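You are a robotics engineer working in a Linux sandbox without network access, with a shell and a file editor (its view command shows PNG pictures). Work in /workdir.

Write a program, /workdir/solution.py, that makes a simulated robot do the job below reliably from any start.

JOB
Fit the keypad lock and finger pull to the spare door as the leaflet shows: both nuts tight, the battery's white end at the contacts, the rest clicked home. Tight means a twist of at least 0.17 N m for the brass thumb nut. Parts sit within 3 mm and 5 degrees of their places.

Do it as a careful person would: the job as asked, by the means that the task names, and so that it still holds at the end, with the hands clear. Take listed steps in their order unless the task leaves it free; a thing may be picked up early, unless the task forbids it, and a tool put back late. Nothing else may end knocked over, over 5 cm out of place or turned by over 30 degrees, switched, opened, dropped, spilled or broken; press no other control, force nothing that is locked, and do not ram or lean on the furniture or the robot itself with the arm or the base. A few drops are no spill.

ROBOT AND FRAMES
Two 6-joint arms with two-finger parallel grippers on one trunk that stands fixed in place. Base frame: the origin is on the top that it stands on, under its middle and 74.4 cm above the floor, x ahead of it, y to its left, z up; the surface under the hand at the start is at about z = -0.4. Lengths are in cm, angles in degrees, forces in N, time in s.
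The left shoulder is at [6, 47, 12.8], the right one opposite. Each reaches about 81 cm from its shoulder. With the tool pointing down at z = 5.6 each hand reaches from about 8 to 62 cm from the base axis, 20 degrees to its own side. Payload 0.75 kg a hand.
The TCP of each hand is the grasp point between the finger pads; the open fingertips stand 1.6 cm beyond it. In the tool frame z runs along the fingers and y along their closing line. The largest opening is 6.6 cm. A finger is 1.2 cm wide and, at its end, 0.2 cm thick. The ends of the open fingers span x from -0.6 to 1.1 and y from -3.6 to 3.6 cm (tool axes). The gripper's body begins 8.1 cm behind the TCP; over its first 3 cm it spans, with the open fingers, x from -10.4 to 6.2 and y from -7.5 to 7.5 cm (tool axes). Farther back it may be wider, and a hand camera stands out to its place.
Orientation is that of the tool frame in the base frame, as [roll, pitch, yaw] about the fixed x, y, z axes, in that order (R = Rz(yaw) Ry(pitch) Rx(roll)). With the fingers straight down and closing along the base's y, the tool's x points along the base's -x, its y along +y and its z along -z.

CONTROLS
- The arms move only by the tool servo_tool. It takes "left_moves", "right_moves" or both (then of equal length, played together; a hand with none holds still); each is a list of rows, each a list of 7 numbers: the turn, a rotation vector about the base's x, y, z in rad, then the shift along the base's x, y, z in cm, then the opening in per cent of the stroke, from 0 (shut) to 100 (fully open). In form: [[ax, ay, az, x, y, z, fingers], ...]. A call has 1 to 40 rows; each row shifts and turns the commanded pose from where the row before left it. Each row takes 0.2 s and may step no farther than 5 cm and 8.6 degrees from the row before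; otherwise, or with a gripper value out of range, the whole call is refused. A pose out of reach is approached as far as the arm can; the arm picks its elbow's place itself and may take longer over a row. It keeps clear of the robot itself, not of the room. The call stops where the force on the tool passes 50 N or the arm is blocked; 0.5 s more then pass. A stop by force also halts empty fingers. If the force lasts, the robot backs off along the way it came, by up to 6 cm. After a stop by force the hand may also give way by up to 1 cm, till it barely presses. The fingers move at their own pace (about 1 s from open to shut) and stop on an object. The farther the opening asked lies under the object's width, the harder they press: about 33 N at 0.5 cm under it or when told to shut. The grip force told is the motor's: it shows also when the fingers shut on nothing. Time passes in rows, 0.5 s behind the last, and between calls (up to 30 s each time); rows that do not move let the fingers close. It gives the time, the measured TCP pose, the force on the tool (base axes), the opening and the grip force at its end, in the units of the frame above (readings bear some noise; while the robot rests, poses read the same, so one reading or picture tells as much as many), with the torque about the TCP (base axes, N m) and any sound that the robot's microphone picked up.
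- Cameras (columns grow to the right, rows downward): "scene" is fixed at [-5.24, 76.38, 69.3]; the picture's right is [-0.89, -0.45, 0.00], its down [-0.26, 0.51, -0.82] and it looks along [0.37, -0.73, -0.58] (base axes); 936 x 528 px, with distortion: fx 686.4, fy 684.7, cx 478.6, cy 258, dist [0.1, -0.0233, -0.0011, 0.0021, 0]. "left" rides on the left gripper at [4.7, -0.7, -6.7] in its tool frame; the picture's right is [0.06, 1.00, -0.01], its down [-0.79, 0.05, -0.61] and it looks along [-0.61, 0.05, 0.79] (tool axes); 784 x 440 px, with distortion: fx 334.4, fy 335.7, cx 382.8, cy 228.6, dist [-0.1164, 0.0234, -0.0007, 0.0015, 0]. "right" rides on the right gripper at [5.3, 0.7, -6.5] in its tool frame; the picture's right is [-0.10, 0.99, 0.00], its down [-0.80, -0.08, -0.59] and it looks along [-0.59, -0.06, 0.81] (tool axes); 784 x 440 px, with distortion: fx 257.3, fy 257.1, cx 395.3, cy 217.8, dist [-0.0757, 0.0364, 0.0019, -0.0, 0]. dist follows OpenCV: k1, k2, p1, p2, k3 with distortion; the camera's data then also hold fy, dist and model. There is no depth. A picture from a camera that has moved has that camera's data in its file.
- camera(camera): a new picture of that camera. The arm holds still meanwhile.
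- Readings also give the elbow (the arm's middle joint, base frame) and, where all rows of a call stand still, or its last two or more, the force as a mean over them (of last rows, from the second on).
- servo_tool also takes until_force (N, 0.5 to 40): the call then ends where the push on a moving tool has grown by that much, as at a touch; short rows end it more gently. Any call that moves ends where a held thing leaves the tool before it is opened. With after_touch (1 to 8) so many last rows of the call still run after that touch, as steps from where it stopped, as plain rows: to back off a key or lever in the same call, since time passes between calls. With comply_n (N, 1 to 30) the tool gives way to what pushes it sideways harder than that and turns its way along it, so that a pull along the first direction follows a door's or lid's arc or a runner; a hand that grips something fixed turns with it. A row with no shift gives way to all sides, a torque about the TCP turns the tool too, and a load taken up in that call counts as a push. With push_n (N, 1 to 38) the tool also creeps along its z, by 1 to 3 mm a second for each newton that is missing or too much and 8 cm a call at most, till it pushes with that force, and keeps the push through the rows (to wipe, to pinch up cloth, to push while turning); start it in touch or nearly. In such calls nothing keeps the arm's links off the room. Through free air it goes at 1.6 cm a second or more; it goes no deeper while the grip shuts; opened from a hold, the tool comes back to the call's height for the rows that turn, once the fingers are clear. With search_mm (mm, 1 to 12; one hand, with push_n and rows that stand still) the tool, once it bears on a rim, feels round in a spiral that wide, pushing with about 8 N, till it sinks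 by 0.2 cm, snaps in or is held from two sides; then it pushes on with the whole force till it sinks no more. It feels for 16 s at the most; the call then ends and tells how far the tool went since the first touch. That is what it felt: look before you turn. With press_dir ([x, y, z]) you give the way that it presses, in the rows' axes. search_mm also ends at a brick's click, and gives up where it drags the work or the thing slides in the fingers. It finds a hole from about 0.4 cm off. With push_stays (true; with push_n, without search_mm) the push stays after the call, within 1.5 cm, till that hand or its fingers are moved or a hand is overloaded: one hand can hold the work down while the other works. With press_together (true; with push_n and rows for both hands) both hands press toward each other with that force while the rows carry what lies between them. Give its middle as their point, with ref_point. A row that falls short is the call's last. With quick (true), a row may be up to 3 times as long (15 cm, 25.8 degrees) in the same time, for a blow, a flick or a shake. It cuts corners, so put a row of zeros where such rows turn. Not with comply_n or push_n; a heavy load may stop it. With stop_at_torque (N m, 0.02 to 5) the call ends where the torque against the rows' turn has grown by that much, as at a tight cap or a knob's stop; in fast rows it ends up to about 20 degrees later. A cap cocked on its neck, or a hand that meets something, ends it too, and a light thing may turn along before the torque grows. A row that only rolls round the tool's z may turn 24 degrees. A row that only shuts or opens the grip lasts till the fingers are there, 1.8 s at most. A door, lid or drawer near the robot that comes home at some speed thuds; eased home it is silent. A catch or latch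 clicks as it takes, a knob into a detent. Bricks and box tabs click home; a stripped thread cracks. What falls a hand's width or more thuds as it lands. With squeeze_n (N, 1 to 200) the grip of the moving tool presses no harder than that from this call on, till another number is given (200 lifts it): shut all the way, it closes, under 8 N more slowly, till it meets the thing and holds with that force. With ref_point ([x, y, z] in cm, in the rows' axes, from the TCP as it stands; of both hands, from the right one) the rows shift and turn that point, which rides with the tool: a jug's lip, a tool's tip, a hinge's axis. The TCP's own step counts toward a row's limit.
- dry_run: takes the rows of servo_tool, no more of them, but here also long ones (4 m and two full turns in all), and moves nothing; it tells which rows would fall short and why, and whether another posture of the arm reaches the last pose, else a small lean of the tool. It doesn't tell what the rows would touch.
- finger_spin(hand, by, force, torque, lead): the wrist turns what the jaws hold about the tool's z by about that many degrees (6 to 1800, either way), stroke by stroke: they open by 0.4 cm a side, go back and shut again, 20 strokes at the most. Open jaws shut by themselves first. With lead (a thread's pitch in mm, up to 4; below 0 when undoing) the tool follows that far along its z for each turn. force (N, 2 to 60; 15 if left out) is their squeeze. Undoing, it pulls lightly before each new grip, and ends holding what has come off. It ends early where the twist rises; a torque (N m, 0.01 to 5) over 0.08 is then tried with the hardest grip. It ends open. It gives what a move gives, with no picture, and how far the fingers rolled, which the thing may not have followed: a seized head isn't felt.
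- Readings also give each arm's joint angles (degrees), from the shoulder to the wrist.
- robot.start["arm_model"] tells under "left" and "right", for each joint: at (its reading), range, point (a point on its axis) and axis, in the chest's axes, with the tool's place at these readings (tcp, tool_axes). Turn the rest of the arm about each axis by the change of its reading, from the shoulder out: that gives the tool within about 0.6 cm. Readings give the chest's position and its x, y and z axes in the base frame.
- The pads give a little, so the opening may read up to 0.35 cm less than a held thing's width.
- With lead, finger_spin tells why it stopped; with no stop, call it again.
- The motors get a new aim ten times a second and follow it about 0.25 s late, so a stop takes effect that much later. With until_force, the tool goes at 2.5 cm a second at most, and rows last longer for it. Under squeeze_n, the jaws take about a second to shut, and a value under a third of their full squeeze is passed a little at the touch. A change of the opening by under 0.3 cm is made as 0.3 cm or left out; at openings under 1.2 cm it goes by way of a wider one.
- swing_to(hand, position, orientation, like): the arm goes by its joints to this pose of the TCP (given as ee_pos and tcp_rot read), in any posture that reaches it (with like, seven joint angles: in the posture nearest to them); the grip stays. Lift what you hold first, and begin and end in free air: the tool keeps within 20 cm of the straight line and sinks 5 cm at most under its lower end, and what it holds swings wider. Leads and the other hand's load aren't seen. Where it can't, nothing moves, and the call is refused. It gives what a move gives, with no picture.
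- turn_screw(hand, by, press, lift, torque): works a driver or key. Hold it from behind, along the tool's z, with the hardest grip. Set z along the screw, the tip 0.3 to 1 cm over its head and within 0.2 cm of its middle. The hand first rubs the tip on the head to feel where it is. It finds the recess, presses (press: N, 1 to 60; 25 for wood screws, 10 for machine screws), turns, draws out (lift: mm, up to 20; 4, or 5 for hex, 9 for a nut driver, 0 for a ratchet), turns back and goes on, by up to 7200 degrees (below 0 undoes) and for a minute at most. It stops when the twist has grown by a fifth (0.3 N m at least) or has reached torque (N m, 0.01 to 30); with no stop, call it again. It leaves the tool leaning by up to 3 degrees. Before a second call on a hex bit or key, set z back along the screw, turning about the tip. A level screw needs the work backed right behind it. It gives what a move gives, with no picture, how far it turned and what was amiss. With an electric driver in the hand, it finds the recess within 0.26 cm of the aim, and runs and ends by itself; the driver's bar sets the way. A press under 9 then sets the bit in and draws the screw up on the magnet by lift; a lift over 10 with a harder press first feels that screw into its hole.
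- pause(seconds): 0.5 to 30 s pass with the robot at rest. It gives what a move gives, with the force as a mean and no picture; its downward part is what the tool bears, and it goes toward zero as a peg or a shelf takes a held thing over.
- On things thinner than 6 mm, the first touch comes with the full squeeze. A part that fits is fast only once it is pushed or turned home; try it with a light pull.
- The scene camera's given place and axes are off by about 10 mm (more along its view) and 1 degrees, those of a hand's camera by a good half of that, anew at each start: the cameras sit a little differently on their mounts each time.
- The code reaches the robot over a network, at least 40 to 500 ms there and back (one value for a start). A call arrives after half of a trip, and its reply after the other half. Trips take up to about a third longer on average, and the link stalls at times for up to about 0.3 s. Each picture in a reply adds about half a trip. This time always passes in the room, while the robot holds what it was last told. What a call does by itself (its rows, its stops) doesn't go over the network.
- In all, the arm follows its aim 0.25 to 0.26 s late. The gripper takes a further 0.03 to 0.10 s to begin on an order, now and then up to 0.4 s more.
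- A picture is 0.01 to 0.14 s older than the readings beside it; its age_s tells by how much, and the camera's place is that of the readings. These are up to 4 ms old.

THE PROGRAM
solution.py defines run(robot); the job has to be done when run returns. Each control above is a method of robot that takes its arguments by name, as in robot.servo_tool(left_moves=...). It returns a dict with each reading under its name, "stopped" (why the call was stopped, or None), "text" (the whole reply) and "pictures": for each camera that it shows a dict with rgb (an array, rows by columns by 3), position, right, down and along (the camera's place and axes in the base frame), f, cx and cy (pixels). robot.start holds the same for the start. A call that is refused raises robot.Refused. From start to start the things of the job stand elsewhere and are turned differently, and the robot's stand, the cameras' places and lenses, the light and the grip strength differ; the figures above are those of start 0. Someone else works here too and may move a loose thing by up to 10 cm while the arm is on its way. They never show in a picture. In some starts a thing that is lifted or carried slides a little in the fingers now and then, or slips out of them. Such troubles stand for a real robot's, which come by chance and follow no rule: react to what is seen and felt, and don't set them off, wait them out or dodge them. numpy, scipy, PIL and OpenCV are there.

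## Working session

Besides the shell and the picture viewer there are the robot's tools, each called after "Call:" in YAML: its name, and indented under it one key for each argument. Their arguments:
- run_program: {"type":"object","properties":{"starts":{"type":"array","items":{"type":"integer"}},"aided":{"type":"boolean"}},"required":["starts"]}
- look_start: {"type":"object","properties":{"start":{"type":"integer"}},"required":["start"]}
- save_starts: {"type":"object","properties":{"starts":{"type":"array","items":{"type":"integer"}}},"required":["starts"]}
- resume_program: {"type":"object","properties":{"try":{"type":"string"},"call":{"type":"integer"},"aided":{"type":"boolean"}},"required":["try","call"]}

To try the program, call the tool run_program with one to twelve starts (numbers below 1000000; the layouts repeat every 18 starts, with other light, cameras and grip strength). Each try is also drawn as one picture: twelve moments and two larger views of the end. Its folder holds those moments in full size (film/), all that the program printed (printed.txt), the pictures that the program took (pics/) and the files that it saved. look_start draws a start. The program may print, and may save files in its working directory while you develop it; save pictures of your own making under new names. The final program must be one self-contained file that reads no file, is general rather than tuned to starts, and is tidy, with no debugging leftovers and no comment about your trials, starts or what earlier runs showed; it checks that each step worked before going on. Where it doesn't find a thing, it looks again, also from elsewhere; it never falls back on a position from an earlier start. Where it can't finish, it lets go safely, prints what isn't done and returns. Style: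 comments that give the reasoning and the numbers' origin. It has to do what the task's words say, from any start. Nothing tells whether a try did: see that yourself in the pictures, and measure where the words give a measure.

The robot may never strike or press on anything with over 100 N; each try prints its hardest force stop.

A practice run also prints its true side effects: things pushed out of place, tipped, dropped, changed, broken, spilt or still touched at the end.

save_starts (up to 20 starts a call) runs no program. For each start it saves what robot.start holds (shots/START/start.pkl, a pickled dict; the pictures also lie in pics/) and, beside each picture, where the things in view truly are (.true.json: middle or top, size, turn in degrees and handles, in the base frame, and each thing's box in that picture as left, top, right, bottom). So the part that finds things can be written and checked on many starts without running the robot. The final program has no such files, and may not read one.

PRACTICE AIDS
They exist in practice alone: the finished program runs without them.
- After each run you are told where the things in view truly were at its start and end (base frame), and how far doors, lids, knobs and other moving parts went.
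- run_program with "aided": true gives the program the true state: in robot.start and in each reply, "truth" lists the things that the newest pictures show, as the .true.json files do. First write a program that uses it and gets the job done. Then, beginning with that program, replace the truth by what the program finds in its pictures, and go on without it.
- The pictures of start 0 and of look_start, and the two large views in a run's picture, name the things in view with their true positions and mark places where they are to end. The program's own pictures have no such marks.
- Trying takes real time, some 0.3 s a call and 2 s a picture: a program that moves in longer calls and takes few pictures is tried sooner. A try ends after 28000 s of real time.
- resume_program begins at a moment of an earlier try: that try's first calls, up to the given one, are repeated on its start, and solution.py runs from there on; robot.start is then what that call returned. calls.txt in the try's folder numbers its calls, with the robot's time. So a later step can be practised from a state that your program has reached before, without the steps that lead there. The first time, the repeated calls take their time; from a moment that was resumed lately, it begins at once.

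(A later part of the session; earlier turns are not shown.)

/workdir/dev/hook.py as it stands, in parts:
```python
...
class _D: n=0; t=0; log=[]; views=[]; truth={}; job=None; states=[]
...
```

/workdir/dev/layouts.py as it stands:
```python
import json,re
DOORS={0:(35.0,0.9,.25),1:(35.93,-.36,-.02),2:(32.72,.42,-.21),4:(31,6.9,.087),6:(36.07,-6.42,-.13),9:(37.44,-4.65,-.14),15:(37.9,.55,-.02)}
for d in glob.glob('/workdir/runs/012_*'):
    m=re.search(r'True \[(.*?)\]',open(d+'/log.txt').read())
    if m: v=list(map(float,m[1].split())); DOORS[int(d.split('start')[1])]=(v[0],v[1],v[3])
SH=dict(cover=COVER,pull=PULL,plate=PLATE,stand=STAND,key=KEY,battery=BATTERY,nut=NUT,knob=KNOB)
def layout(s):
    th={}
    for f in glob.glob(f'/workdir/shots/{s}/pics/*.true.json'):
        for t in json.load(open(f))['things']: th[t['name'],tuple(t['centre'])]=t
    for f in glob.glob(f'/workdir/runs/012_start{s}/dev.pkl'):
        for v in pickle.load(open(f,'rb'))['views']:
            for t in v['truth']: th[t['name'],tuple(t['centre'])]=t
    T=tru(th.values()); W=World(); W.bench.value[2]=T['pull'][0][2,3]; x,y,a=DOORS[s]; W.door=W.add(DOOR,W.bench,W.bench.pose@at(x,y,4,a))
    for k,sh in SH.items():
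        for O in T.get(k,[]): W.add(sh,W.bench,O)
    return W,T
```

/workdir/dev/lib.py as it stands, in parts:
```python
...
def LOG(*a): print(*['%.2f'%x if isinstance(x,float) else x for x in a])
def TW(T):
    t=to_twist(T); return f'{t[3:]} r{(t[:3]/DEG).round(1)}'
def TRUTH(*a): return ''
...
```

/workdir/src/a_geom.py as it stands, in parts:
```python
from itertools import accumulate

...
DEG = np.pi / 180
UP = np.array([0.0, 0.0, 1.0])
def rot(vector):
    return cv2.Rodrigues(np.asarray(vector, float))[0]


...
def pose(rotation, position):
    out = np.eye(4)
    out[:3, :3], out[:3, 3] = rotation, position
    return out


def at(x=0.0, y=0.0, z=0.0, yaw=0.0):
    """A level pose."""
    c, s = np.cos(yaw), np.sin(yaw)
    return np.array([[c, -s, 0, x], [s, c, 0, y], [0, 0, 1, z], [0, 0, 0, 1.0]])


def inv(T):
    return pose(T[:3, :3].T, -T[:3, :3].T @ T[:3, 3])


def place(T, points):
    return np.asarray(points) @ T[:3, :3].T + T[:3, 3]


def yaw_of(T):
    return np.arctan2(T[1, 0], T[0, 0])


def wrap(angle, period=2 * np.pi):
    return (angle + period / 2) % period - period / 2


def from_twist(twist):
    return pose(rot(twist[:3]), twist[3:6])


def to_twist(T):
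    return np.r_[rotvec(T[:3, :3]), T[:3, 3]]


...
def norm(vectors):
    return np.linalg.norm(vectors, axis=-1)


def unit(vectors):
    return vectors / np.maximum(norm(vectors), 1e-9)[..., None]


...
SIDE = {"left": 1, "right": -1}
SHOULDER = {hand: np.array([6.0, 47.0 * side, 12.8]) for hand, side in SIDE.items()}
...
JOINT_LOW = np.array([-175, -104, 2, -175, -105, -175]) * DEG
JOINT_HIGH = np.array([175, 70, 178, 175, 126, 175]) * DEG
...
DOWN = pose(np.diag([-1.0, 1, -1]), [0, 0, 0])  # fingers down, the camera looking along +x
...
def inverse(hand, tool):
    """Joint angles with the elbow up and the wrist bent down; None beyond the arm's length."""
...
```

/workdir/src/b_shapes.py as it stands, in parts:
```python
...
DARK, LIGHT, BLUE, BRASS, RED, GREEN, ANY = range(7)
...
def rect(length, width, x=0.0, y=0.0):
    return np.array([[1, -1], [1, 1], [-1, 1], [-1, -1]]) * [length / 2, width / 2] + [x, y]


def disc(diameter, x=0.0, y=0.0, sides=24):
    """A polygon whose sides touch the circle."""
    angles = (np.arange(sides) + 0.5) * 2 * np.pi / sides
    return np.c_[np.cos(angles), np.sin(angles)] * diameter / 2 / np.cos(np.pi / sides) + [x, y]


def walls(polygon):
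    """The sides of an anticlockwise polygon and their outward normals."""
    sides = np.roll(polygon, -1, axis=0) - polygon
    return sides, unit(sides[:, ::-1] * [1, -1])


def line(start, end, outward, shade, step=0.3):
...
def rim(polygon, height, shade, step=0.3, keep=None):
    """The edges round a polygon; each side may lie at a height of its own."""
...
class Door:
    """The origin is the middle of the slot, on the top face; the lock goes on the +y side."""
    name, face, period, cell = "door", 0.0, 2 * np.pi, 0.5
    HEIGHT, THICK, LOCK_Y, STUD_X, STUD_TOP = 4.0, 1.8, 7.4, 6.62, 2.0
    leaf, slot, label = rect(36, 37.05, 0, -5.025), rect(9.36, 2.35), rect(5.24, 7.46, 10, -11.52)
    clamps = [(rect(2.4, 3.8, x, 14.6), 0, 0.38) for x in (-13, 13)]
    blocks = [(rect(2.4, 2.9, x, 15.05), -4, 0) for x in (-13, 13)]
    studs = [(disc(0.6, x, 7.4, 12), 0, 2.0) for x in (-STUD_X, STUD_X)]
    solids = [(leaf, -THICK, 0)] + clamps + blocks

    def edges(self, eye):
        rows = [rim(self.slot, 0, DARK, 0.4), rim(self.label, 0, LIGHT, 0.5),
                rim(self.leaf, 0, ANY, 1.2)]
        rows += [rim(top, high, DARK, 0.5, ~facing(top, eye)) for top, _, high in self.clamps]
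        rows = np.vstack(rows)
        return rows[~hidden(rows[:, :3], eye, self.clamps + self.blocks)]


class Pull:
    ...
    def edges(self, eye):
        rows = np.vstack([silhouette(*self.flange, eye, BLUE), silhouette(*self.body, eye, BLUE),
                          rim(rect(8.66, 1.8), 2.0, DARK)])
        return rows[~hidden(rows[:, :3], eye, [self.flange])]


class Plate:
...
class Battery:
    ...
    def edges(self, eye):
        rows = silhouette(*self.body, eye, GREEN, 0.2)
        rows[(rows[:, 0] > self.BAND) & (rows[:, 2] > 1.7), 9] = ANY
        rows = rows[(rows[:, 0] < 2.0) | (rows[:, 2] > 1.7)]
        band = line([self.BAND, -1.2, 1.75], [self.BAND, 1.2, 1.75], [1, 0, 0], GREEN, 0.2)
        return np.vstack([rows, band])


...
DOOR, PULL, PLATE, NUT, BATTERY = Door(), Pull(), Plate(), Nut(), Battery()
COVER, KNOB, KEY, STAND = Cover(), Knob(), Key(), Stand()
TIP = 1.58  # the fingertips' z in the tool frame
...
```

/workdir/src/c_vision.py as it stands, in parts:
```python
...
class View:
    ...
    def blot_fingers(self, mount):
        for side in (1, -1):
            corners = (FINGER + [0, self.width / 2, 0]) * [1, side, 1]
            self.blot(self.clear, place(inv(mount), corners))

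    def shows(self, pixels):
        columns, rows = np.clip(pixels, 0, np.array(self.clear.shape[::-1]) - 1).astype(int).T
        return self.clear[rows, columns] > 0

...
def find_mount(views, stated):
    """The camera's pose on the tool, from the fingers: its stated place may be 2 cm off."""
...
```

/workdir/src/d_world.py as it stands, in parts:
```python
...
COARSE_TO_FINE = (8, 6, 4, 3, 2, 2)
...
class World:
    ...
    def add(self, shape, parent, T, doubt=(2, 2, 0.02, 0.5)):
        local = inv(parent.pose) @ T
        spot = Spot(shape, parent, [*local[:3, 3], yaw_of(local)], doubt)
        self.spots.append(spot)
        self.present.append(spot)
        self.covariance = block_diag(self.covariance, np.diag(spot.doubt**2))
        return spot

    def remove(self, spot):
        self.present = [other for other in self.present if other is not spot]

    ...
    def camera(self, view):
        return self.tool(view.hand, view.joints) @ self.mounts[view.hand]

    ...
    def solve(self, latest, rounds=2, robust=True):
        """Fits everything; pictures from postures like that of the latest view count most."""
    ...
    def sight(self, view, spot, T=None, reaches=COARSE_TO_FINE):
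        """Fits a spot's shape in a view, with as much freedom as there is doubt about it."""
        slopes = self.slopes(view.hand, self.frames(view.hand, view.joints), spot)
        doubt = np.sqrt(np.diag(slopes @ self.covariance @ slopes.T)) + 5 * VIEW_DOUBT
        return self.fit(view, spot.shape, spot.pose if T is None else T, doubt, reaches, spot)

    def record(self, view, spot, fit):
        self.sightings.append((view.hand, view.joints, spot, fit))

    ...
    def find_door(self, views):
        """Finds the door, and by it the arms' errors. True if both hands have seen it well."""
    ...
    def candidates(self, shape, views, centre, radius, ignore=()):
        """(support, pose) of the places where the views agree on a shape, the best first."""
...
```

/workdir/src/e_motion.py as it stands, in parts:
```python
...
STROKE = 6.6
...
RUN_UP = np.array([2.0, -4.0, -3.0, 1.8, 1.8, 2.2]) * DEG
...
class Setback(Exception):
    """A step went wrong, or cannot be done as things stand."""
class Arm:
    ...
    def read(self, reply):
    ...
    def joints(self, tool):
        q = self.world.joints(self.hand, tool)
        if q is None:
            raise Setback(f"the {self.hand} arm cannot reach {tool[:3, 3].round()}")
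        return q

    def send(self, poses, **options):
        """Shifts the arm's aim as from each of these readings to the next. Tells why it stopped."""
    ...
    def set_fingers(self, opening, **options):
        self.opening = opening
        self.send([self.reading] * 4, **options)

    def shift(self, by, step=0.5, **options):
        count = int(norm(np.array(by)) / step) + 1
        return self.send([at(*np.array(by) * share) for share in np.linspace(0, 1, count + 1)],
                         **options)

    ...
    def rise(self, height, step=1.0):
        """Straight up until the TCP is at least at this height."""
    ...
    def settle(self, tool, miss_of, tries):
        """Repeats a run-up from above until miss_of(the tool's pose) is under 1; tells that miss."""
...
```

View /workdir/dev/m.jpg

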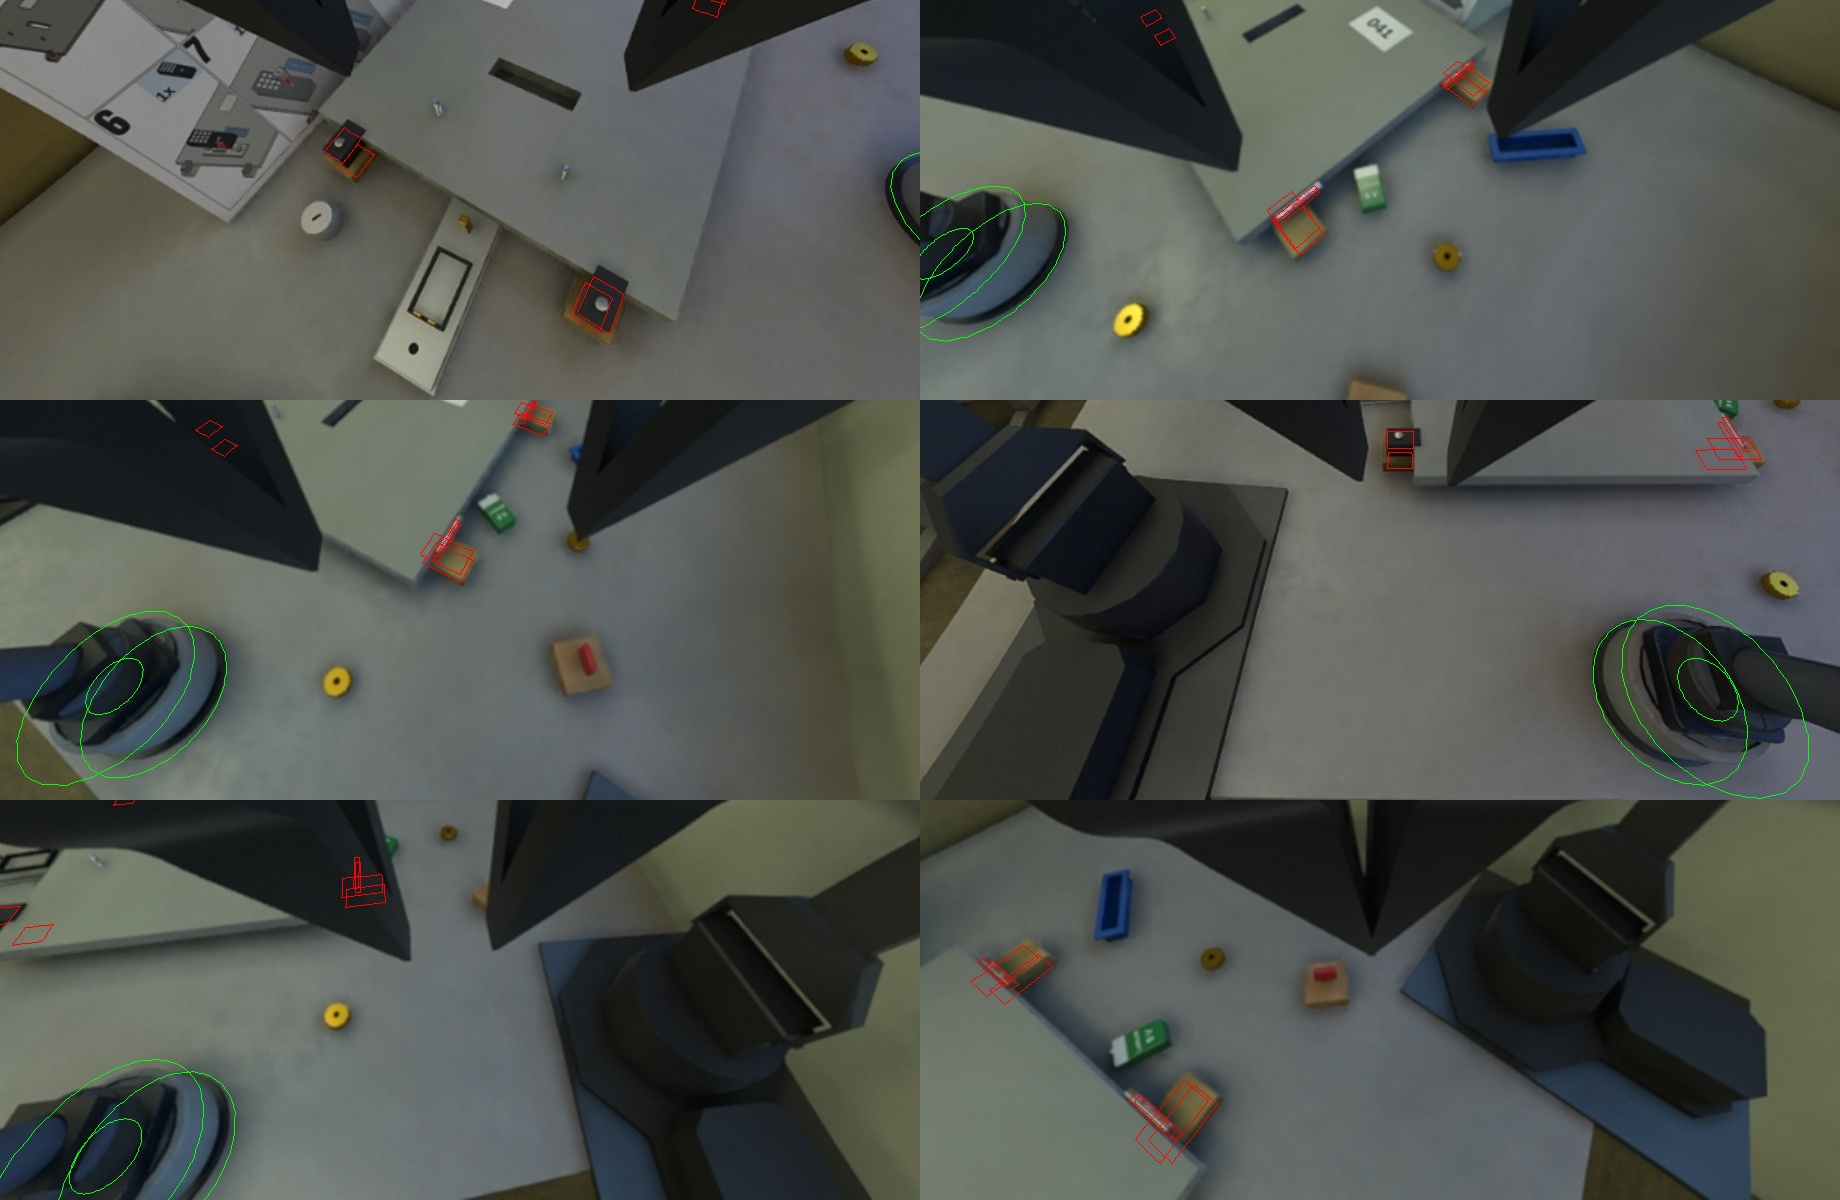

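```bash
cd /workdir && python - <<'E'
s=open('/workdir/src/b_shapes.py').read()
s=s.replace('''    studs = [(disc(0.6, x, 7.4, 12), 0, 2.0) for x in (-STUD_X, STUD_X)]
    solids = [(leaf, -THICK, 0)] + clamps + blocks
''','''    battens = [(rect(3.6, 44, x, -5), -4, -1.8) for x in (-13, 13)]
    hinges = [(rect(5, 0.6, x, -23.85), -1.3, -0.3) for x in (-12, 12)]
    studs = [(rect(0.6, 0.6, x, 7.4), 0, 2.0) for x in (-STUD_X, STUD_X)]
    solids = [(leaf, -THICK, 0)] + clamps + blocks + battens + hinges + studs
''')
s=s.replace('''        rows[(rows[:, 0] > self.BAND) & (rows[:, 2] > 1.7), 9] = ANY
        rows = rows[(rows[:, 0] < 2.0) | (rows[:, 2] > 1.7)]
        band = line([self.BAND, -1.2, 1.75], [self.BAND, 1.2, 1.75], [1, 0, 0], GREEN, 0.2)
        return np.vstack([rows, band])
''','''        rows = rows[rows[:, 0] < np.where(rows[:, 2] > 1.7, self.BAND, 2.0)]
        return np.vstack([rows, rim(rect(1.1, 2.5, 1.5), 1.75, LIGHT, 0.15, (1, 1, 0, 1)),
                          line([self.BAND, -1.2, 1.75], [self.BAND, 1.2, 1.75], [1, 0, 0], GREEN)])
''')
open('/workdir/src/b_shapes.py','w').write(s)
E
cat > src/f_plan.py <<'E'
# ------------------------------------------------------------------------------------------
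# Planning: where there is room for the hand, and how a thing can be taken.
# ------------------------------------------------------------------------------------------

# The robot's own mast and the feet of its arms, in the base frame.
ROBOT_SOLIDS = [(disc(12.5, sides=12), -2, 6), (disc(9, sides=12), 6, 12), (disc(4.5, sides=12), 12, 90)]
for _y in (47, -47):
    ROBOT_SOLIDS += [(rect(30, 21, 1, _y), -2, 2), (disc(14, 6, _y, 12), 0, 18), (rect(16, 12, -8, _y), 0, 9)]
# The leaflet leans back behind the door; as a stair, in the door's frame.
LEAFLET_SOLIDS = [(rect(20, 66, 30 + 0.55 * z, 14), z - 4, z) for z in range(0, 28, 4)]
# One finger's cross-sections (z, least x, greatest x, thickness), and the corners of the body.
FINGER_SECTIONS = np.array([[-8, -3.3, 2.5, 4.2], [-4, -2.2, 2.0, 3.3], [-2.4, -1.6, 1.65, 2.1],
                            [-0.9, -1.1, 1.35, 1.3], [TIP, -0.4, 0.95, 0.25]])
BODY_POINTS = np.array([[x, side * y, z] for side in (1, -1) for z in (-8.1, -11, -15)
                        for x, y in ((-10.4, 0), (-10.4, 3), (-7, 4), (-3.5, 5), (-3.5, 7.5), (0, 7.5),
                                     (3.5, 7.5), (5, 5), (6.5, 2.5), (6.5, 0))] + [[6.5, 0, -5]])


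def hand_points(opening):
    z = np.r_[np.arange(TIP, -3, -0.4), np.arange(-3.5, -8, -1)]
    low, high, thick = (np.interp(z, FINGER_SECTIONS[:, 0], column) for column in FINGER_SECTIONS.T[1:])
    return np.vstack([np.c_[x, side * (opening / 2 + y), z] for side in (1, -1)
                      for x in (low, (low + high) / 2, high) for y in (thick, thick / 4)] + [BODY_POINTS])


@lru_cache
def shape_points(shape):
    return np.vstack([rim(polygon, z, ANY, 0.7)[:, :3] for polygon, low, high in shape.solids
                      for z in (low + 0.05, high - 0.05)]
                     + [np.c_[polygon, np.full(len(polygon), (low + high) / 2)]
                        for polygon, low, high in shape.solids if len(polygon) == 4])


class Room:
    """All that stands in the way, as convex bodies in the base frame."""

    def __init__(self, world, ignore=()):
        groups = [(np.eye(4), ROBOT_SOLIDS)]
        groups += [(spot.pose, spot.shape.solids) for spot in world.present if spot not in ignore]
        if world.door:
            groups.append((world.door.pose, LEAFLET_SOLIDS))
        planes, self.firsts = [], []
        for T, solids in groups:
            for polygon, low, high in solids:
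                normals = walls(polygon)[1]
                sides = np.c_[normals, 0 * normals[:, 0], -(polygon * normals).sum(1)]
                self.firsts.append(len(planes))
                planes += list(np.vstack([sides, [0, 0, 1, -high], [0, 0, -1, low]]) @ inv(T))
        self.planes = np.array(planes)

    def gap(self, points):
        """No more than the least distance from the points to any body; below 0 inside one."""
        beyond = self.planes[:, :3] @ points.T + self.planes[:, 3:]
        return np.maximum.reduceat(beyond, self.firsts).min()


class Grasp(NamedTuple):
    tool: np.ndarray  # the tool's pose in the thing's frame
    width: float  # the thing's width there
    opening: float  # of the fingers as they come down
    fits: bool  # whether the thing can be fitted in this grasp, or only moved
    cost: float


# Where a thing may be held: x, its width there, the fingertips' height, the tool's turns, and
# whether it can be fitted so. A width of nought is a hole that the shut fingers can drag it by.
ACROSS, SQUARE, ROUND = (0, 180), (0, 90, 180, 270), tuple(range(0, 360, 15))
HOLDS = {
    PULL: [(0, 3.2, 1.1, ACROSS, True)] + [(x, 3.2, 0.9, ACROSS, False) for x in (-2, 2, -4, 4)],
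    PLATE: [(0, 5.04, 0.3, ACROSS, True), (Plate.SPINDLE_X, 0.69, 2.6, SQUARE, False)]
           + [(x, 5.04, 0.3, ACROSS, False) for x in (-4, 4, -7, 7)],
    NUT: [(0, 2.45, 0.25, ROUND, True)],
    BATTERY: [(-0.2, 2.6, 0.7, ACROSS, True), (-0.2, 4.6, 0.4, (90, 270), False)]
             + [(x, 2.6, 0.4, ACROSS, False) for x in (-1.1, 0.7, -1.8, 1.5)],
    COVER: [(0, 5.6, 1.2, ACROSS, True), (-3.45, 0, 2.3, ROUND[::3], False)]
           + [(x, 5.6, 1.2, ACROSS, False) for x in (-3, 3, -7, 7)],
    KNOB: [(0, 3.1, 0.9, ROUND[::3], True)],
    KEY: [(0, 0.6, 2.1, ACROSS, True)],
    STAND: [(0, 4.4, 0.4, SQUARE, False)],
}
PAD_X = 0.15  # the pads' middle lies a little to this side of the tool's axis


@lru_cache
def grasps(shape):
    """All grasps, the plainest first. Leaning the tool lengthens its reach and clears edges."""
    out = []
    for x, width, tips, turns, fits in HOLDS[shape]:
        for turn, lean, spare in product(turns, (0, 12, -12, 24, -24, 36, 48), (1.6, 0.9)):
            if width or lean == 0:
                # The pivot is 0.6 cm up the pads; the lower corner of the tip keeps its height.
                tilt = pose(rot([0, -lean * DEG, 0]), 0) @ DOWN @ at(-PAD_X, 0, 0.6 - TIP)
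                lowest = place(tilt, [[-0.15, 0, TIP], [0.9, 0, TIP]])[:, 2].min()
                cost = abs(lean) / 8 + (spare < 1) + (0 if fits else 5 + abs(x) / 3) + 8 * (width == 0)
                out.append(Grasp(at(x, 0, tips - lowest, turn * DEG) @ tilt, width,
                                 min(width + spare, STROKE) if width else 0,
                                 fits and abs(lean) <= (0 if shape is NUT else 24), cost))
    return sorted(out, key=lambda grasp: grasp.cost)


def strain(hand, tool):
    """How awkward a pose is for an arm; infinite where there is no room for a run-up to it."""
    q = inverse(hand, tool)
    spare = np.array([5, 8, 16, 60, 125, 8]) * DEG  # also keeps elbow and wrist from stretching
    if q is None or any(q < JOINT_LOW + spare) or any(q > JOINT_HIGH - 6 * DEG):
        return np.inf
    return (q[5] / 2)**2 + q[3]**2 + max(0, 40 - q[2] / DEG) / 8


def way_out(room, shape, T, hand, elbow_room):
    """The shortest slide after which a thing can be lifted, with so much room on all sides.

    hand: the points of the hand that holds it. None if there is no such slide.
    """
    points = place(T, shape_points(shape))
    grown = points + np.c_[unit(points[:, :2] - T[:2, 3]) * 0.3, 0 * points[:, 0]]
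    sides = [side * elbow_room * T[:3, 1] for side in (-1, 1)]
    column = np.vstack([grown + lift * UP + side for lift in (0.6, 1.8, 3) for side in sides])
    if room.gap(column) > 0.2:
        return np.zeros(3)
    ways = [np.array([np.cos(angle), np.sin(angle), 0]) for angle in np.arange(24) * 15 * DEG]
    sliding = np.vstack([points[points[:, 2] < T[2, 3] + 1.9], points[points[:, 2] > T[2, 3] + 2.4], hand])
    least = min(room.gap(sliding) - 0.03, 0.25)
    for distance in np.arange(1, 16.0):
        ways = [way for way in ways if room.gap(sliding + distance * way) > least]
        gaps = [room.gap(column + distance * way) for way in ways]
        if ways and max(gaps) > 0.7:
            return distance * ways[np.argmax(gaps)]
    return None


E
cat > src/g_hands.py <<'E'
# ------------------------------------------------------------------------------------------
# Handling: looking, travelling, taking and putting down.
# ------------------------------------------------------------------------------------------

PARK = (28, 38, 30, 0)
# For the left hand, mirrored for the right: x, y, z, turn, opening. Together these show the
# bench on that side and the door, and the fingers at several openings.
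SURVEY = ((28, 38, 30, 0, 0), (42, 30, 30, 0, 0), (30, 26, 30, -60, STROKE), (26, 16, 28, -15, 4),
          (16, 24, 30, -40, STROKE), (2, 24, 30, 0, 2), (32, 38, 28, -90, 0), (24, 30, 30, 45, 0))
KIT = (COVER, PULL, PLATE, STAND, BATTERY, NUT, NUT, KNOB)  # the plainest to see come first


class Hands:
    def __init__(self, robot):
        self.world = World()
        self.arms = {hand: Arm(robot, self.world, hand) for hand in SIDE}
        self.fitted = []  # the spots of the parts that are on the door for good
        _D.job = self  # dev

    def go_high(self, arm, x, y, z, turn):
        side = SIDE[arm.hand]
        self.travel(arm, at(x, y * side, z, turn * side * DEG) @ DOWN)

    def park(self, arm):
        if norm(arm.tool[:3, 3] * [1, SIDE[arm.hand], 1] - PARK[:3]) > 6:
            self.go_high(arm, *PARK)

    def make_way_for(self, arm):
        """The arms do not keep clear of each other by themselves."""
        for other in self.arms.values():
            if other is not arm:
                self.park(other)

    def travel(self, arm, tool):
        """Up, across and down. It crosses as low as is clear, so a slipping part falls little."""
        room, goal = Room(self.world), arm.joints(tool)
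        points = hand_points(max(arm.opening, arm.width))
        if arm.held:
            points = np.vstack([points, place(arm.grip, shape_points(arm.held))])
        lowest = min(arm.tool[2, 3], tool[2, 3])
        inward = inverse(arm.hand, at(24, 26 * SIDE[arm.hand], 16, -45 * DEG * SIDE[arm.hand]) @ DOWN)
        error = arm.tool @ inv(arm.reading)
        best = -np.inf, None, None
        for stops, height in product(([goal], [inward, goal]), np.arange(lowest, max(lowest, 20) + 1, 1.5)):
            course = [reading for start, end in zip([arm.q] + stops, stops)
                      for reading in arm.course(start, end, height)]
            gap = min(room.gap(place(error @ reading, points)) for reading in course[1:-1])
            if gap > best[0] + 0.2:
                best = gap, height, course
            if gap > 2.5:
                break
        _, height, course = best
        if best[0] < 1: LOG("   tight travel", best[0], height)  # dev
        arm.rise(height - 0.5)
        if arm.send([arm.reading] + course[1:]):
            raise Setback(f"the {arm.hand} arm was stopped: {arm.reply['stopped']}")
        miss = to_twist(inv(arm.tool) @ tool)
        if (norm(miss[3:]) > 1.5 or norm(miss[:3]) > 3 * DEG) and arm.line(tool):
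            raise Setback(f"the {arm.hand} arm was stopped: {arm.reply['stopped']}")

    def overview(self, arm):
        self.make_way_for(arm)
        views = []
        for *where, opening in SURVEY:
            self.go_high(arm, *where)
            if abs(opening - arm.opening) > 0.1:
                arm.set_fingers(opening)
            views.append(arm.view())
        return views

    def survey(self):
        world, views = self.world, []
        for arm in self.arms.values():
            self.park(arm)
        for hand, arm in self.arms.items():
            own = self.overview(arm)
            fit = find_mount([view for view in own if view.width > 1.5], arm.stated_mount)
            if fit.share < 0.6:
                raise Setback(f"the {hand} camera does not show its fingers")
            world.mounts[hand] = inv(fit.pose)
            for view in own:
                view.blot_fingers(world.mounts[hand])
            views += own
        if not world.find_door(views):
            raise Setback("the door was not found")
        LOG("door", world.door.value, world.bench.value[2], len(world.sightings))  # dev
        for shape in KIT:
            found = world.candidates(shape, views, world.bench.pose @ at(30), 52)
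            found = [(support, T) for support, T in found if self.plausible(shape, T)]
            LOG(shape.name, [(round(s, 2), T[:2, 3]) for s, T in found[:2]], TRUTH(shape, found[0][1]))  # dev
            if found:
                world.add(shape, world.bench, found[0][1])

    def plausible(self, shape, T, ignore=()):
        """Whether a thing could lie there: within reach and not inside another."""
        middle = T[:3, 3] + 0.4 * UP
        return (min(norm(middle - shoulder) for shoulder in SHOULDER.values()) < 76
                and Room(self.world, ignore).gap(middle[None]) > 0)

    def look(self, arm):
        """Takes a picture and learns from the held part, the door and the fitted parts in it."""
        world, view = self.world, arm.view()
        if arm.held:
            self.check_grip(arm, view)
        for spot in [world.door] + self.fitted:
            fit = world.sight(view, spot)
            if fit.share > 0.7 and fit.count > 15:
                world.record(view, spot, fit)
            if fit.count > 5 and fit.share < 0.8: LOG("   weak", spot.shape.name, fit.count, fit.share)  # dev
        world.solve(view)
        return view

    def check_grip(self, arm, view):
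        """Measures how the part sits in the fingers. It is freest to tip about their closing line."""
        if abs(arm.width - arm.held_width) > 0.35:
            arm.held = None
            raise Setback("the part has left the fingers")
        axes = abs(arm.grip[:3, :3].T)
        round_one = arm.held in (NUT, KNOB)
        doubt = np.r_[axes @ [1, 3, 6 if round_one else 1] * DEG, axes @ [0.2, 0.04, 0.1]]
        fit = self.world.fit(view, arm.held, arm.tool @ arm.grip, doubt, (12,) + COARSE_TO_FINE, arm.held)
        grip = self.world.mounts[arm.hand] @ fit.pose
        LOG("   grip", fit.count, fit.share, "change", TW(inv(arm.grip) @ grip))  # dev
        if fit.share > 0.55:
            arm.grip = grip
            view.holding = [(arm.held, grip)]

    def spot_again(self, view, spot, radius):
        """Seeks a loose thing round where it was; gives its new spot, or None."""
        world, shape = self.world, spot.shape
        mates = [other for other in world.present if spot in (other, other.parent) or other is spot.parent]
        mates = [other for other in mates if other is not world.door]
        centre = spot.parent.pose @ at(*spot.value[:2], spot.guess[2], spot.value[3])
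        tried = []
        for _, T in world.candidates(shape, [view], centre, radius, mates)[:4]:
            if self.plausible(shape, T, mates):
                fit = world.fit(view, shape, T, [0.7 * DEG] * 2 + [0.2, 0.5, 0.5, 0.15], own=spot)
                tried.append((fit.count * fit.share**3, fit, T))
        LOG("   again", shape.name, [(f.count, round(f.share, 2)) for _, f, _ in tried])  # dev
        _, fit, T = max(tried, key=lambda item: item[0], default=(0, None, None))
        if not fit or fit.share < 0.6 or fit.count < 20:
            return None
        world.remove(spot)
        spot = world.add(shape, spot.parent, T, (2, 2, spot.doubt[2], 0.5))
        world.record(view, spot, fit)
        world.solve(view)
        return spot

    def options(self, spot, arm):
        """(cost, grasp) of the grasps that this arm has reach and room for."""
        T, out = spot.pose, []
        room = Room(self.world, [spot])
        for grasp in grasps(spot.shape):
            tool = T @ grasp.tool
            cost = grasp.cost + max(strain(arm.hand, tool), strain(arm.hand, tool @ at(z=-3)))
            if cost < np.inf:
                points = place(tool, hand_points(grasp.opening))
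                gap = min(room.gap(points), room.gap(place(tool, BODY_POINTS)) - 1)
                if gap > 0.1:
                    out.append((cost + 6 * max(0, 0.7 - gap), grasp))
        return sorted(out, key=lambda item: item[0])

    def lookout(self, arm, tool, spot, distance):
        """A pose back along the camera's line of sight, from which the whole thing shows."""
        room = Room(self.world)
        for lean, back in product((0, 10, 20, 30), (0.45, 0.2, 0)):
            T = tool @ pose(rot([0, -lean * DEG, 0]), 0) @ at(back * distance, 0, -distance)
            if strain(arm.hand, T) < np.inf and room.gap(place(T, hand_points(STROKE))) > 1.5:
                return T
        raise Setback(f"there is no room to look at the {spot.shape.name}")

    def take(self, arm, spot, grasp):
        """Takes a thing whose spot was just checked, and slides it out from under the door."""
        world, shape = self.world, spot.shape
        room = Room(world, [spot])
        # Hover with the tips just over the thing, or as much higher as the run-up needs.
        hover = 1.2 if shape is PLATE and grasp.width > 1 else 2.2
        points = hand_points(grasp.opening)
        while hover < 6:
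            q = arm.joints(spot.pose @ grasp.tool @ at(z=-hover))
            if min(room.gap(place(world.tool(arm.hand, q + share * RUN_UP), points))
                   for share in (0, 0.25, 0.5, 1)) > 0.6:
                break
            hover += 0.7
        arm.opening = grasp.opening
        arm.line(spot.pose @ grasp.tool @ at(z=-hover - 1.5))
        for tolerance in (0.4, 0.1, 0.1):
            goal = spot.pose @ grasp.tool @ at(z=-hover)
            miss_of = partial(miss, goal, [tolerance, 1.5 * tolerance, 0.5], 1.5 * DEG)
            if miss_of(arm.tool) < 1:
                break
            arm.settle(goal, miss_of, 5)
            view = self.look(arm)
            fit = world.sight(view, spot, reaches=(12,) + COARSE_TO_FINE)
            LOG("   hover", fit.count, fit.share, TW(inv(spot.pose) @ world.camera(view) @ fit.pose))  # dev
            if fit.share < 0.55:
                raise Setback(f"the {shape.name} is no longer where it was")
            world.record(view, spot, fit)
            world.solve(view)
        goal = spot.pose @ grasp.tool
        for _ in range(3):
            way = (inv(arm.tool) @ goal)[2, 3]
            if way > 0.08:
                arm.shift(goal[:3, 2] * way, 0.35)
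        LOG("   at grasp", TW(inv(goal) @ arm.tool), arm.force, TRUTH(shape, spot.pose))  # dev
        if miss(goal, [0.6, 0.6, 0.4], 5 * DEG, arm.tool) > 1:
            arm.shift(-goal[:3, 2] * (hover + 3))
            raise Setback(f"the fingers did not get round the {shape.name}")
        arm.set_fingers(0)
        LOG("   shut", arm.width, TW(inv(goal) @ arm.tool), arm.force)  # dev
        if grasp.width and not -0.5 < arm.width - grasp.width < 0.45:
            arm.set_fingers(grasp.opening)
            arm.shift(-goal[:3, 2] * (hover + 3))
            raise Setback(f"the fingers missed the {shape.name}")
        # The pads centre the thing between them, and square it to them.
        off = to_twist(inv(goal) @ arm.tool) * [0, 1, shape in (NUT, KNOB), 1, 0, 1]
        arm.held, arm.held_width = shape, arm.width
        arm.grip = inv(grasp.tool @ from_twist(off))
        world.remove(spot)

    def let_go(self, arm, spare=1.0):
        arm.held = None
        arm.set_fingers(min(arm.width + spare, STROKE))
        arm.shift(-arm.tool[:3, 2] * 2)
        arm.rise(arm.tool[2, 3] + 2.5)

    def put(self, arm, parent, T):
        """Sets the held thing down at about this pose."""
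        shape = arm.held
        self.travel(arm, at(z=3) @ T @ inv(arm.grip))
        self.look(arm)
        goal = at(z=0.7) @ T @ inv(arm.grip)
        arm.settle(goal, partial(miss, goal, [0.4, 0.4, 0.4], 1.5 * DEG), 3)
        arm.shift([0, 0, T[2, 3] - (arm.tool @ arm.grip)[2, 3] - 0.3], 0.25)
        rest = arm.tool @ arm.grip
        LOG("   put", TW(inv(T) @ rest), arm.force)  # dev
        spot = self.world.add(shape, parent, at(*rest[:2, 3], T[2, 3], yaw_of(rest)))
        self.let_go(arm, 1.4)
        return spot


def miss(goal, shift, turn, T):
    """How far a pose is from the goal, as a multiple of the tolerances along and about its axes."""
    twist = to_twist(inv(goal) @ T)
    return max(norm(twist[3:] / shift), abs(twist[:3] / turn).max())


E
cat > src/h_job.py <<'E'
class Job(Hands):
    def loose(self, shape):
        spots = [spot for spot in self.world.present if spot.shape is shape and spot not in self.fitted]
        if not spots:
            raise Setback(f"the {shape.name} was not found")
        return spots[-1]

    def seats(self, shape, seat):
        turns = np.arange(0, 359, shape.period / DEG or 30)
        return [seat @ at(yaw=turn * DEG) for turn in turns]

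    def choose(self, spot, seat):
        """The arm and grasp to take a thing with, and whether they will also do to fit it."""
        choices = []
        for arm in self.arms.values():
            for cost, grasp in self.options(spot, arm):
                there = min(strain(arm.hand, at(z=3) @ T @ grasp.tool) for T in self.seats(spot.shape, seat)) \
                    if grasp.fits and seat is not None else np.inf
                if there < np.inf:
                    choices.append((cost + there + grasp.cost, arm, grasp, True))
                elif spot.parent is not self.world.door or seat is None:
                    choices.append((cost + 7, arm, grasp, False))
        if not choices:
            raise Setback(f"no hand can get at the {spot.shape.name}")
        return min(choices, key=lambda choice: choice[0])[1:]

    def relay_pose(self, arm):
        """A free place on the door that both arms reach."""
        world, room, best = self.world, Room(self.world), []
        points = shape_points(arm.held)
        for x, y, turn in product((-14, -12, -10), range(-16, 10, 2), range(0, 360, 30)):
            local = at(x, y, 0, turn * DEG)
            T = world.door.pose @ local
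            cost = strain(arm.hand, at(z=3) @ T @ inv(arm.grip))
            cost += max(norm(T[:2, 3] - shoulder[:2]) for shoulder in SHOULDER.values()) / 2
            if cost < np.inf and place(local, points)[:, 0].min() > -17:
                best.append((cost, T))
        for _, T in sorted(best, key=lambda item: item[0]):
            ring = np.c_[disc(8), np.full(24, 0.15)]
            if room.gap(place(T, np.vstack([points * [1.2, 1.5, 1] + 0.1 * UP, ring]))) > 0.1:
                return T
        raise Setback("there is no free place on the door")

    def fetch(self, shape, seat):
        """Ends with the thing in a hand that can fit it; or, without a seat, on the door."""
        world = self.world
        for _ in range(6):
            spot = self.loose(shape)
            arm, grasp, fits = self.choose(spot, seat)
            LOG(" fetch", shape.name, arm.hand, fits, spot.pose[:3, 3], TW(grasp.tool @ DOWN))  # dev
            self.make_way_for(arm)
            arm.opening = STROKE
            was = spot.pose
            self.travel(arm, self.lookout(arm, was @ grasp.tool, spot, 13 if shape in (PLATE, COVER) else 8))
            view = self.look(arm)
            spot = self.spot_again(view, spot, 2.5) or self.spot_again(view, spot, 13)
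            if not spot:
                spot = self.loose(shape)
                self.travel(arm, self.lookout(arm, was @ grasp.tool, spot, 25))
                arm.set_fingers(0)
                spot = self.spot_again(self.look(arm), spot, 13)
            if not spot:
                raise Setback(f"the {shape.name} is gone")
            if shape.period < 6:  # name its turn as before, so that the chosen grasp still holds
                turn = wrap(yaw_of(was) - yaw_of(spot.pose))
                grasp = grasp._replace(tool=at(yaw=turn - (wrap(turn, shape.period) if shape.period else 0)) @ grasp.tool)
                was = was @ at(yaw=-turn + (wrap(turn, shape.period) if shape.period else 0))
            if miss(was, [1.5] * 3, 15 * DEG, spot.pose) > 1:
                continue
            room = Room(world, [spot])
            hand = place(spot.pose @ grasp.tool, hand_points(grasp.opening))
            if room.gap(hand) < 0.1:
                continue
            liftable = grasp.cost < 5 or shape not in (PLATE, COVER)
            slide = np.zeros(3) if shape is KEY else way_out(room, shape, spot.pose, hand, 0 if liftable else 2.5)
            if slide is None:
                raise Setback(f"the {shape.name} is trapped")
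            self.take(arm, spot, grasp)
            if slide.any():
                start = arm.tool
                arm.shift(slide + 0.5 * unit(slide), 0.6)
                LOG("   slid", slide, TW(arm.tool @ inv(start)), arm.tool[:3, 3] - start[:3, 3], arm.force)  # dev
            if not liftable:
                rest = arm.tool @ arm.grip
                world.add(shape, world.bench, at(*rest[:2, 3], spot.pose[2, 3], yaw_of(rest)))
                self.let_go(arm, 1.2 if grasp.width else -1)
                continue
            arm.rise(arm.tool[2, 3] + 3, 0.5)
            if fits:
                return arm
            self.put(arm, world.door, self.relay_pose(arm))
            if seat is None:
                return arm
        raise Setback(f"the {shape.name} could not be taken")

    def insert(self, arm, parent, local, mouth, play):
        shape = arm.held
        local = min(self.seats(shape, local), key=lambda T: strain(arm.hand, at(z=3) @ parent.pose @ T @ inv(arm.grip)))
        off = lambda: inv(parent.pose @ local) @ arm.tool @ arm.grip
        self.travel(arm, at(z=mouth + 3) @ parent.pose @ local @ inv(arm.grip))
        self.look(arm)
        size = norm(shape_points(shape)[:, :2]).max()
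        turn = np.array([1 * DEG, min(1 * DEG, 0.1 / size), min(2 * DEG, play / size)])
        for height, slack in ((1.0, 4), (0.3, 1)):
            goal = at(z=mouth + height) @ parent.pose @ local
            arm.settle(goal @ inv(arm.grip), lambda tool: miss(goal, np.array([play, play, 0.25]) * slack, turn * slack, tool @ arm.grip), 10)
            if slack > 1:
                self.look(arm)
        LOG("   hover", TW(off()), arm.force)
        self.look(arm)
        LOG("   hover2", TW(off()), TRUTH(shape, arm.tool @ arm.grip))
        arm.shift([0, 0, -0.8], 0.2)
        LOG("   down1", TW(off()), arm.force)
        arm.shift([0, 0, -off()[2, 3] - 0.3 if off()[2, 3] < mouth - 0.25 else -0.5], 0.2)
        LOG("   down2", TW(off()), arm.force)
        self.look(arm)
        LOG("   down2", TW(off()), TRUTH(shape, arm.tool @ arm.grip))
        if off()[2, 3] > mouth - 0.25:
            arm.send([arm.reading] * 6, push_n=10, search_mm=3)
            LOG("   search", TW(off()), arm.force)
            self.look(arm)
        if shape is NUT:
            for _ in range(4):
                arm.read(arm.robot.finger_spin(hand=arm.hand, by=1800, force=20, torque=0.25, lead=1.0))
                LOG("   spun", TW(off()), arm.force, arm.q / DEG)
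                if "twist" in arm.reply["text"]:
                    break
        elif shape is not PULL:
            arm.send([arm.reading] * 10, push_n=30 if shape is not PLATE else 10)
            LOG("   pushed", TW(off()), arm.force)
            self.look(arm)
        self.let_go(arm)
        self.inspect(arm, shape, parent, local)
        if shape is PULL:
            arm.set_fingers(0)
            goal = parent.pose @ local @ at(0, 0, 5.5) @ pose(inv(arm.grip)[:3, :3], 0)
            self.travel(arm, at(z=2) @ goal)
            arm.settle(goal, partial(miss, goal, [0.3, 0.2, 0.5], 3 * DEG), 4)
            arm.shift([0, 0, -3], 0.4)
            LOG("   press0", TW(inv(parent.pose @ local) @ arm.tool @ DOWN), arm.force)
            arm.send([arm.reading] * 10, push_n=35)
            LOG("   press1", TW(inv(parent.pose @ local) @ arm.tool @ DOWN), arm.force)
            arm.rise(goal[2, 3] + 2)
            self.world.remove(self.fitted.pop())
            self.inspect(arm, shape, parent, local)
        return self.fitted[-1]

    def inspect(self, arm, shape, parent, local):
        spot = self.world.add(shape, parent, parent.pose @ local, (0.15, 0.15, 0.5, 0.05))
        self.fitted.append(spot)
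        tool = at(*spot.pose[:2, 3], spot.pose[2, 3] + shape.face, yaw_of(arm.tool @ DOWN)) @ DOWN
        arm.opening = STROKE
        for distance, turn in ((6, 0), (10, 40)):
            self.travel(arm, self.lookout(arm, tool @ at(yaw=turn * DEG * SIDE[arm.hand]), spot, distance))
            self.look(arm)
        LOG("  seated", shape.name, spot.value - spot.guess, TRUTH(shape, spot.pose))

    def fit(self, shape, parent, local, mouth, play):
        LOG("==", shape.name)
        arm = self.fetch(shape, parent.pose @ local)
        return self.insert(arm, parent, local, mouth, play)

    def run(self):
        self.survey()
        door = self.world.door
        self.fit(PULL, door, at(z=-1.65), 1.65, 0.06)
        plate = self.fit(PLATE, door, at(0, 7.4), 2.0, 0.06)
        for side in (-1, 1):
            self.fit(NUT, door, at(side * 6.62, 7.4, 1.0), 1.0, 0.05)
        self.fit(BATTERY, plate, at(1.83, 0, 1.0), 0.57, 0.06)
        self.fit(COVER, plate, at(z=0.2), 1.7, 0.06)
        knob = self.fit(KNOB, plate, at(-3.43, 0, 3.1), 1.3, 0.05)
        self.fetch(STAND, None)
        stand = self.loose(STAND)
        self.world.add(KEY, stand, stand.pose @ at(z=0.7), (0.5, 0.5, 0.05, 2))
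        self.fit(KEY, knob, at(z=1.3), 1.2, 0.04)


def run(robot):
    Job(robot).run()
E
sed -i 's/^from itertools import accumulate$/from functools import lru_cache, partial\nfrom itertools import accumulate, product\nfrom typing import NamedTuple/' src/a_geom.py
cat > dev/t17.py <<'E'
exec(open('dev/lib.py').read()); exec(open('dev/layouts.py').read())
class FA:
    def __init__(s,h): s.hand=h
SEAT={PULL:at(z=-1.65),PLATE:at(0,7.4),NUT:at(6.62,7.4,1),BATTERY:at(1.83,7.4,1),COVER:at(0,7.4,.2),KNOB:at(-3.43,7.4,3.1)}
for s in map(int,sys.argv[1:]):
    W,T=layout(s); J=Job.__new__(Job); J.world=W; J.arms={h:FA(h) for h in SIDE}; W.present=[p for p in W.present if p.shape is not KEY]; o=[]; t0=time.time()
    for sp in W.present[1:]:
        try:
            a,g,f=J.choose(sp,W.door.pose@SEAT[sp.shape] if sp.shape in SEAT else None); room=Room(W,[sp]); hp=place(sp.pose@g.tool,hand_points(g.opening))
            w=way_out(room,sp.shape,sp.pose,hp,0 if g.cost<5 or sp.shape not in(PLATE,COVER) else 2.5); lean=round(np.arccos(-g.tool[2,2].clip(-1,1))/DEG)
            o.append(f"{sp.shape.name.split()[-1]}:{a.hand[0].upper() if f else a.hand[0]}"+(f' lean{lean}' if lean else '')+(f' x{g.tool[0,3]:.0f}w{g.width}' if g.cost>=5 and sp.shape is not STAND else '')+(' TRAP' if w is None else f' slide{norm(w):.0f}' if w.any() else '')+(f' gap{room.gap(hp):.1f}' if room.gap(hp)<.6 else ''))
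        except Setback as e: o.append(str(e).upper())
    print(s,', '.join(o),round(time.time()-t0))
E
python dev/t17.py 0 1 3 4 5 6 7 8 9 10 11 12 13 14 15 17
```

```text
0 cover:L lean12, pull:r lean12 x-4w3.2, plate:L, stand:r, battery:r, nut:r, nut:L, knob:R lean12 1
1 cover:L slide3, pull:R, plate:l x-3w0.69 TRAP, stand:r, battery:L, nut:r, nut:r, knob:R lean12 1
3 cover:L, pull:R slide2, plate:l x-3w0.69 TRAP gap0.2, stand:r, battery:r, nut:L, nut:r, knob:r 1
4 cover:L, pull:R lean12, plate:L, stand:r, battery:L, nut:r, nut:r lean12, knob:R lean24 1
5 cover:L, pull:r lean12 gap0.1, plate:L, stand:r, battery:L, nut:r, nut:L, knob:r 1
6 cover:L, pull:R, plate:l x-3w0.69 TRAP, stand:r, battery:l lean24 gap0.1, nut:r, nut:r lean12 gap0.2, knob:R lean12 1
7 cover:L, pull:R slide3 gap0.3, plate:L slide4 gap0.5, stand:r, battery:R lean12, nut:r, nut:r, knob:L 1
8 cover:L, pull:r lean12 x-4w3.2 gap0.2, plate:L, stand:r, battery:L lean12 gap0.5, nut:r, nut:r, knob:L 1
9 cover:L, pull:R, plate:l x-7w5.04 slide14, stand:r, battery:R lean24 slide2 gap0.3, nut:l lean24, nut:r, knob:R lean12 1
10 cover:L slide1, pull:R, plate:l x-3w0.69 TRAP, stand:r, battery:L, nut:r, nut:r, knob:L gap0.5 1
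11 cover:L, pull:R lean12 slide2 gap0.1, plate:L, stand:r, battery:L gap0.5, nut:r, nut:r lean12 slide2, knob:L lean24 1
12 cover:L, pull:r, plate:L slide5, stand:r, battery:r lean12 slide1 gap0.4, nut:r, nut:r, knob:L 1
13 cover:L, pull:R lean12, plate:L lean12 slide3, stand:r, battery:r lean12 slide2 gap0.6, nut:r lean24 slide2 gap0.2, nut:r, knob:L 1
14 cover:l x-3w5.6 slide4, pull:r, plate:L slide5, stand:r, battery:r, nut:r, nut:r, knob:L 1
15 cover:l x-3w0 slide4, pull:R, plate:L, stand:r, battery:r, nut:r, nut:L, knob:r 1
17 cover:l x7w5.6 slide12, pull:R gap0.1, plate:L, stand:r, battery:L lean12 slide2 gap0.5, nut:r, nut:r gap0.5, knob:R lean12 1
```

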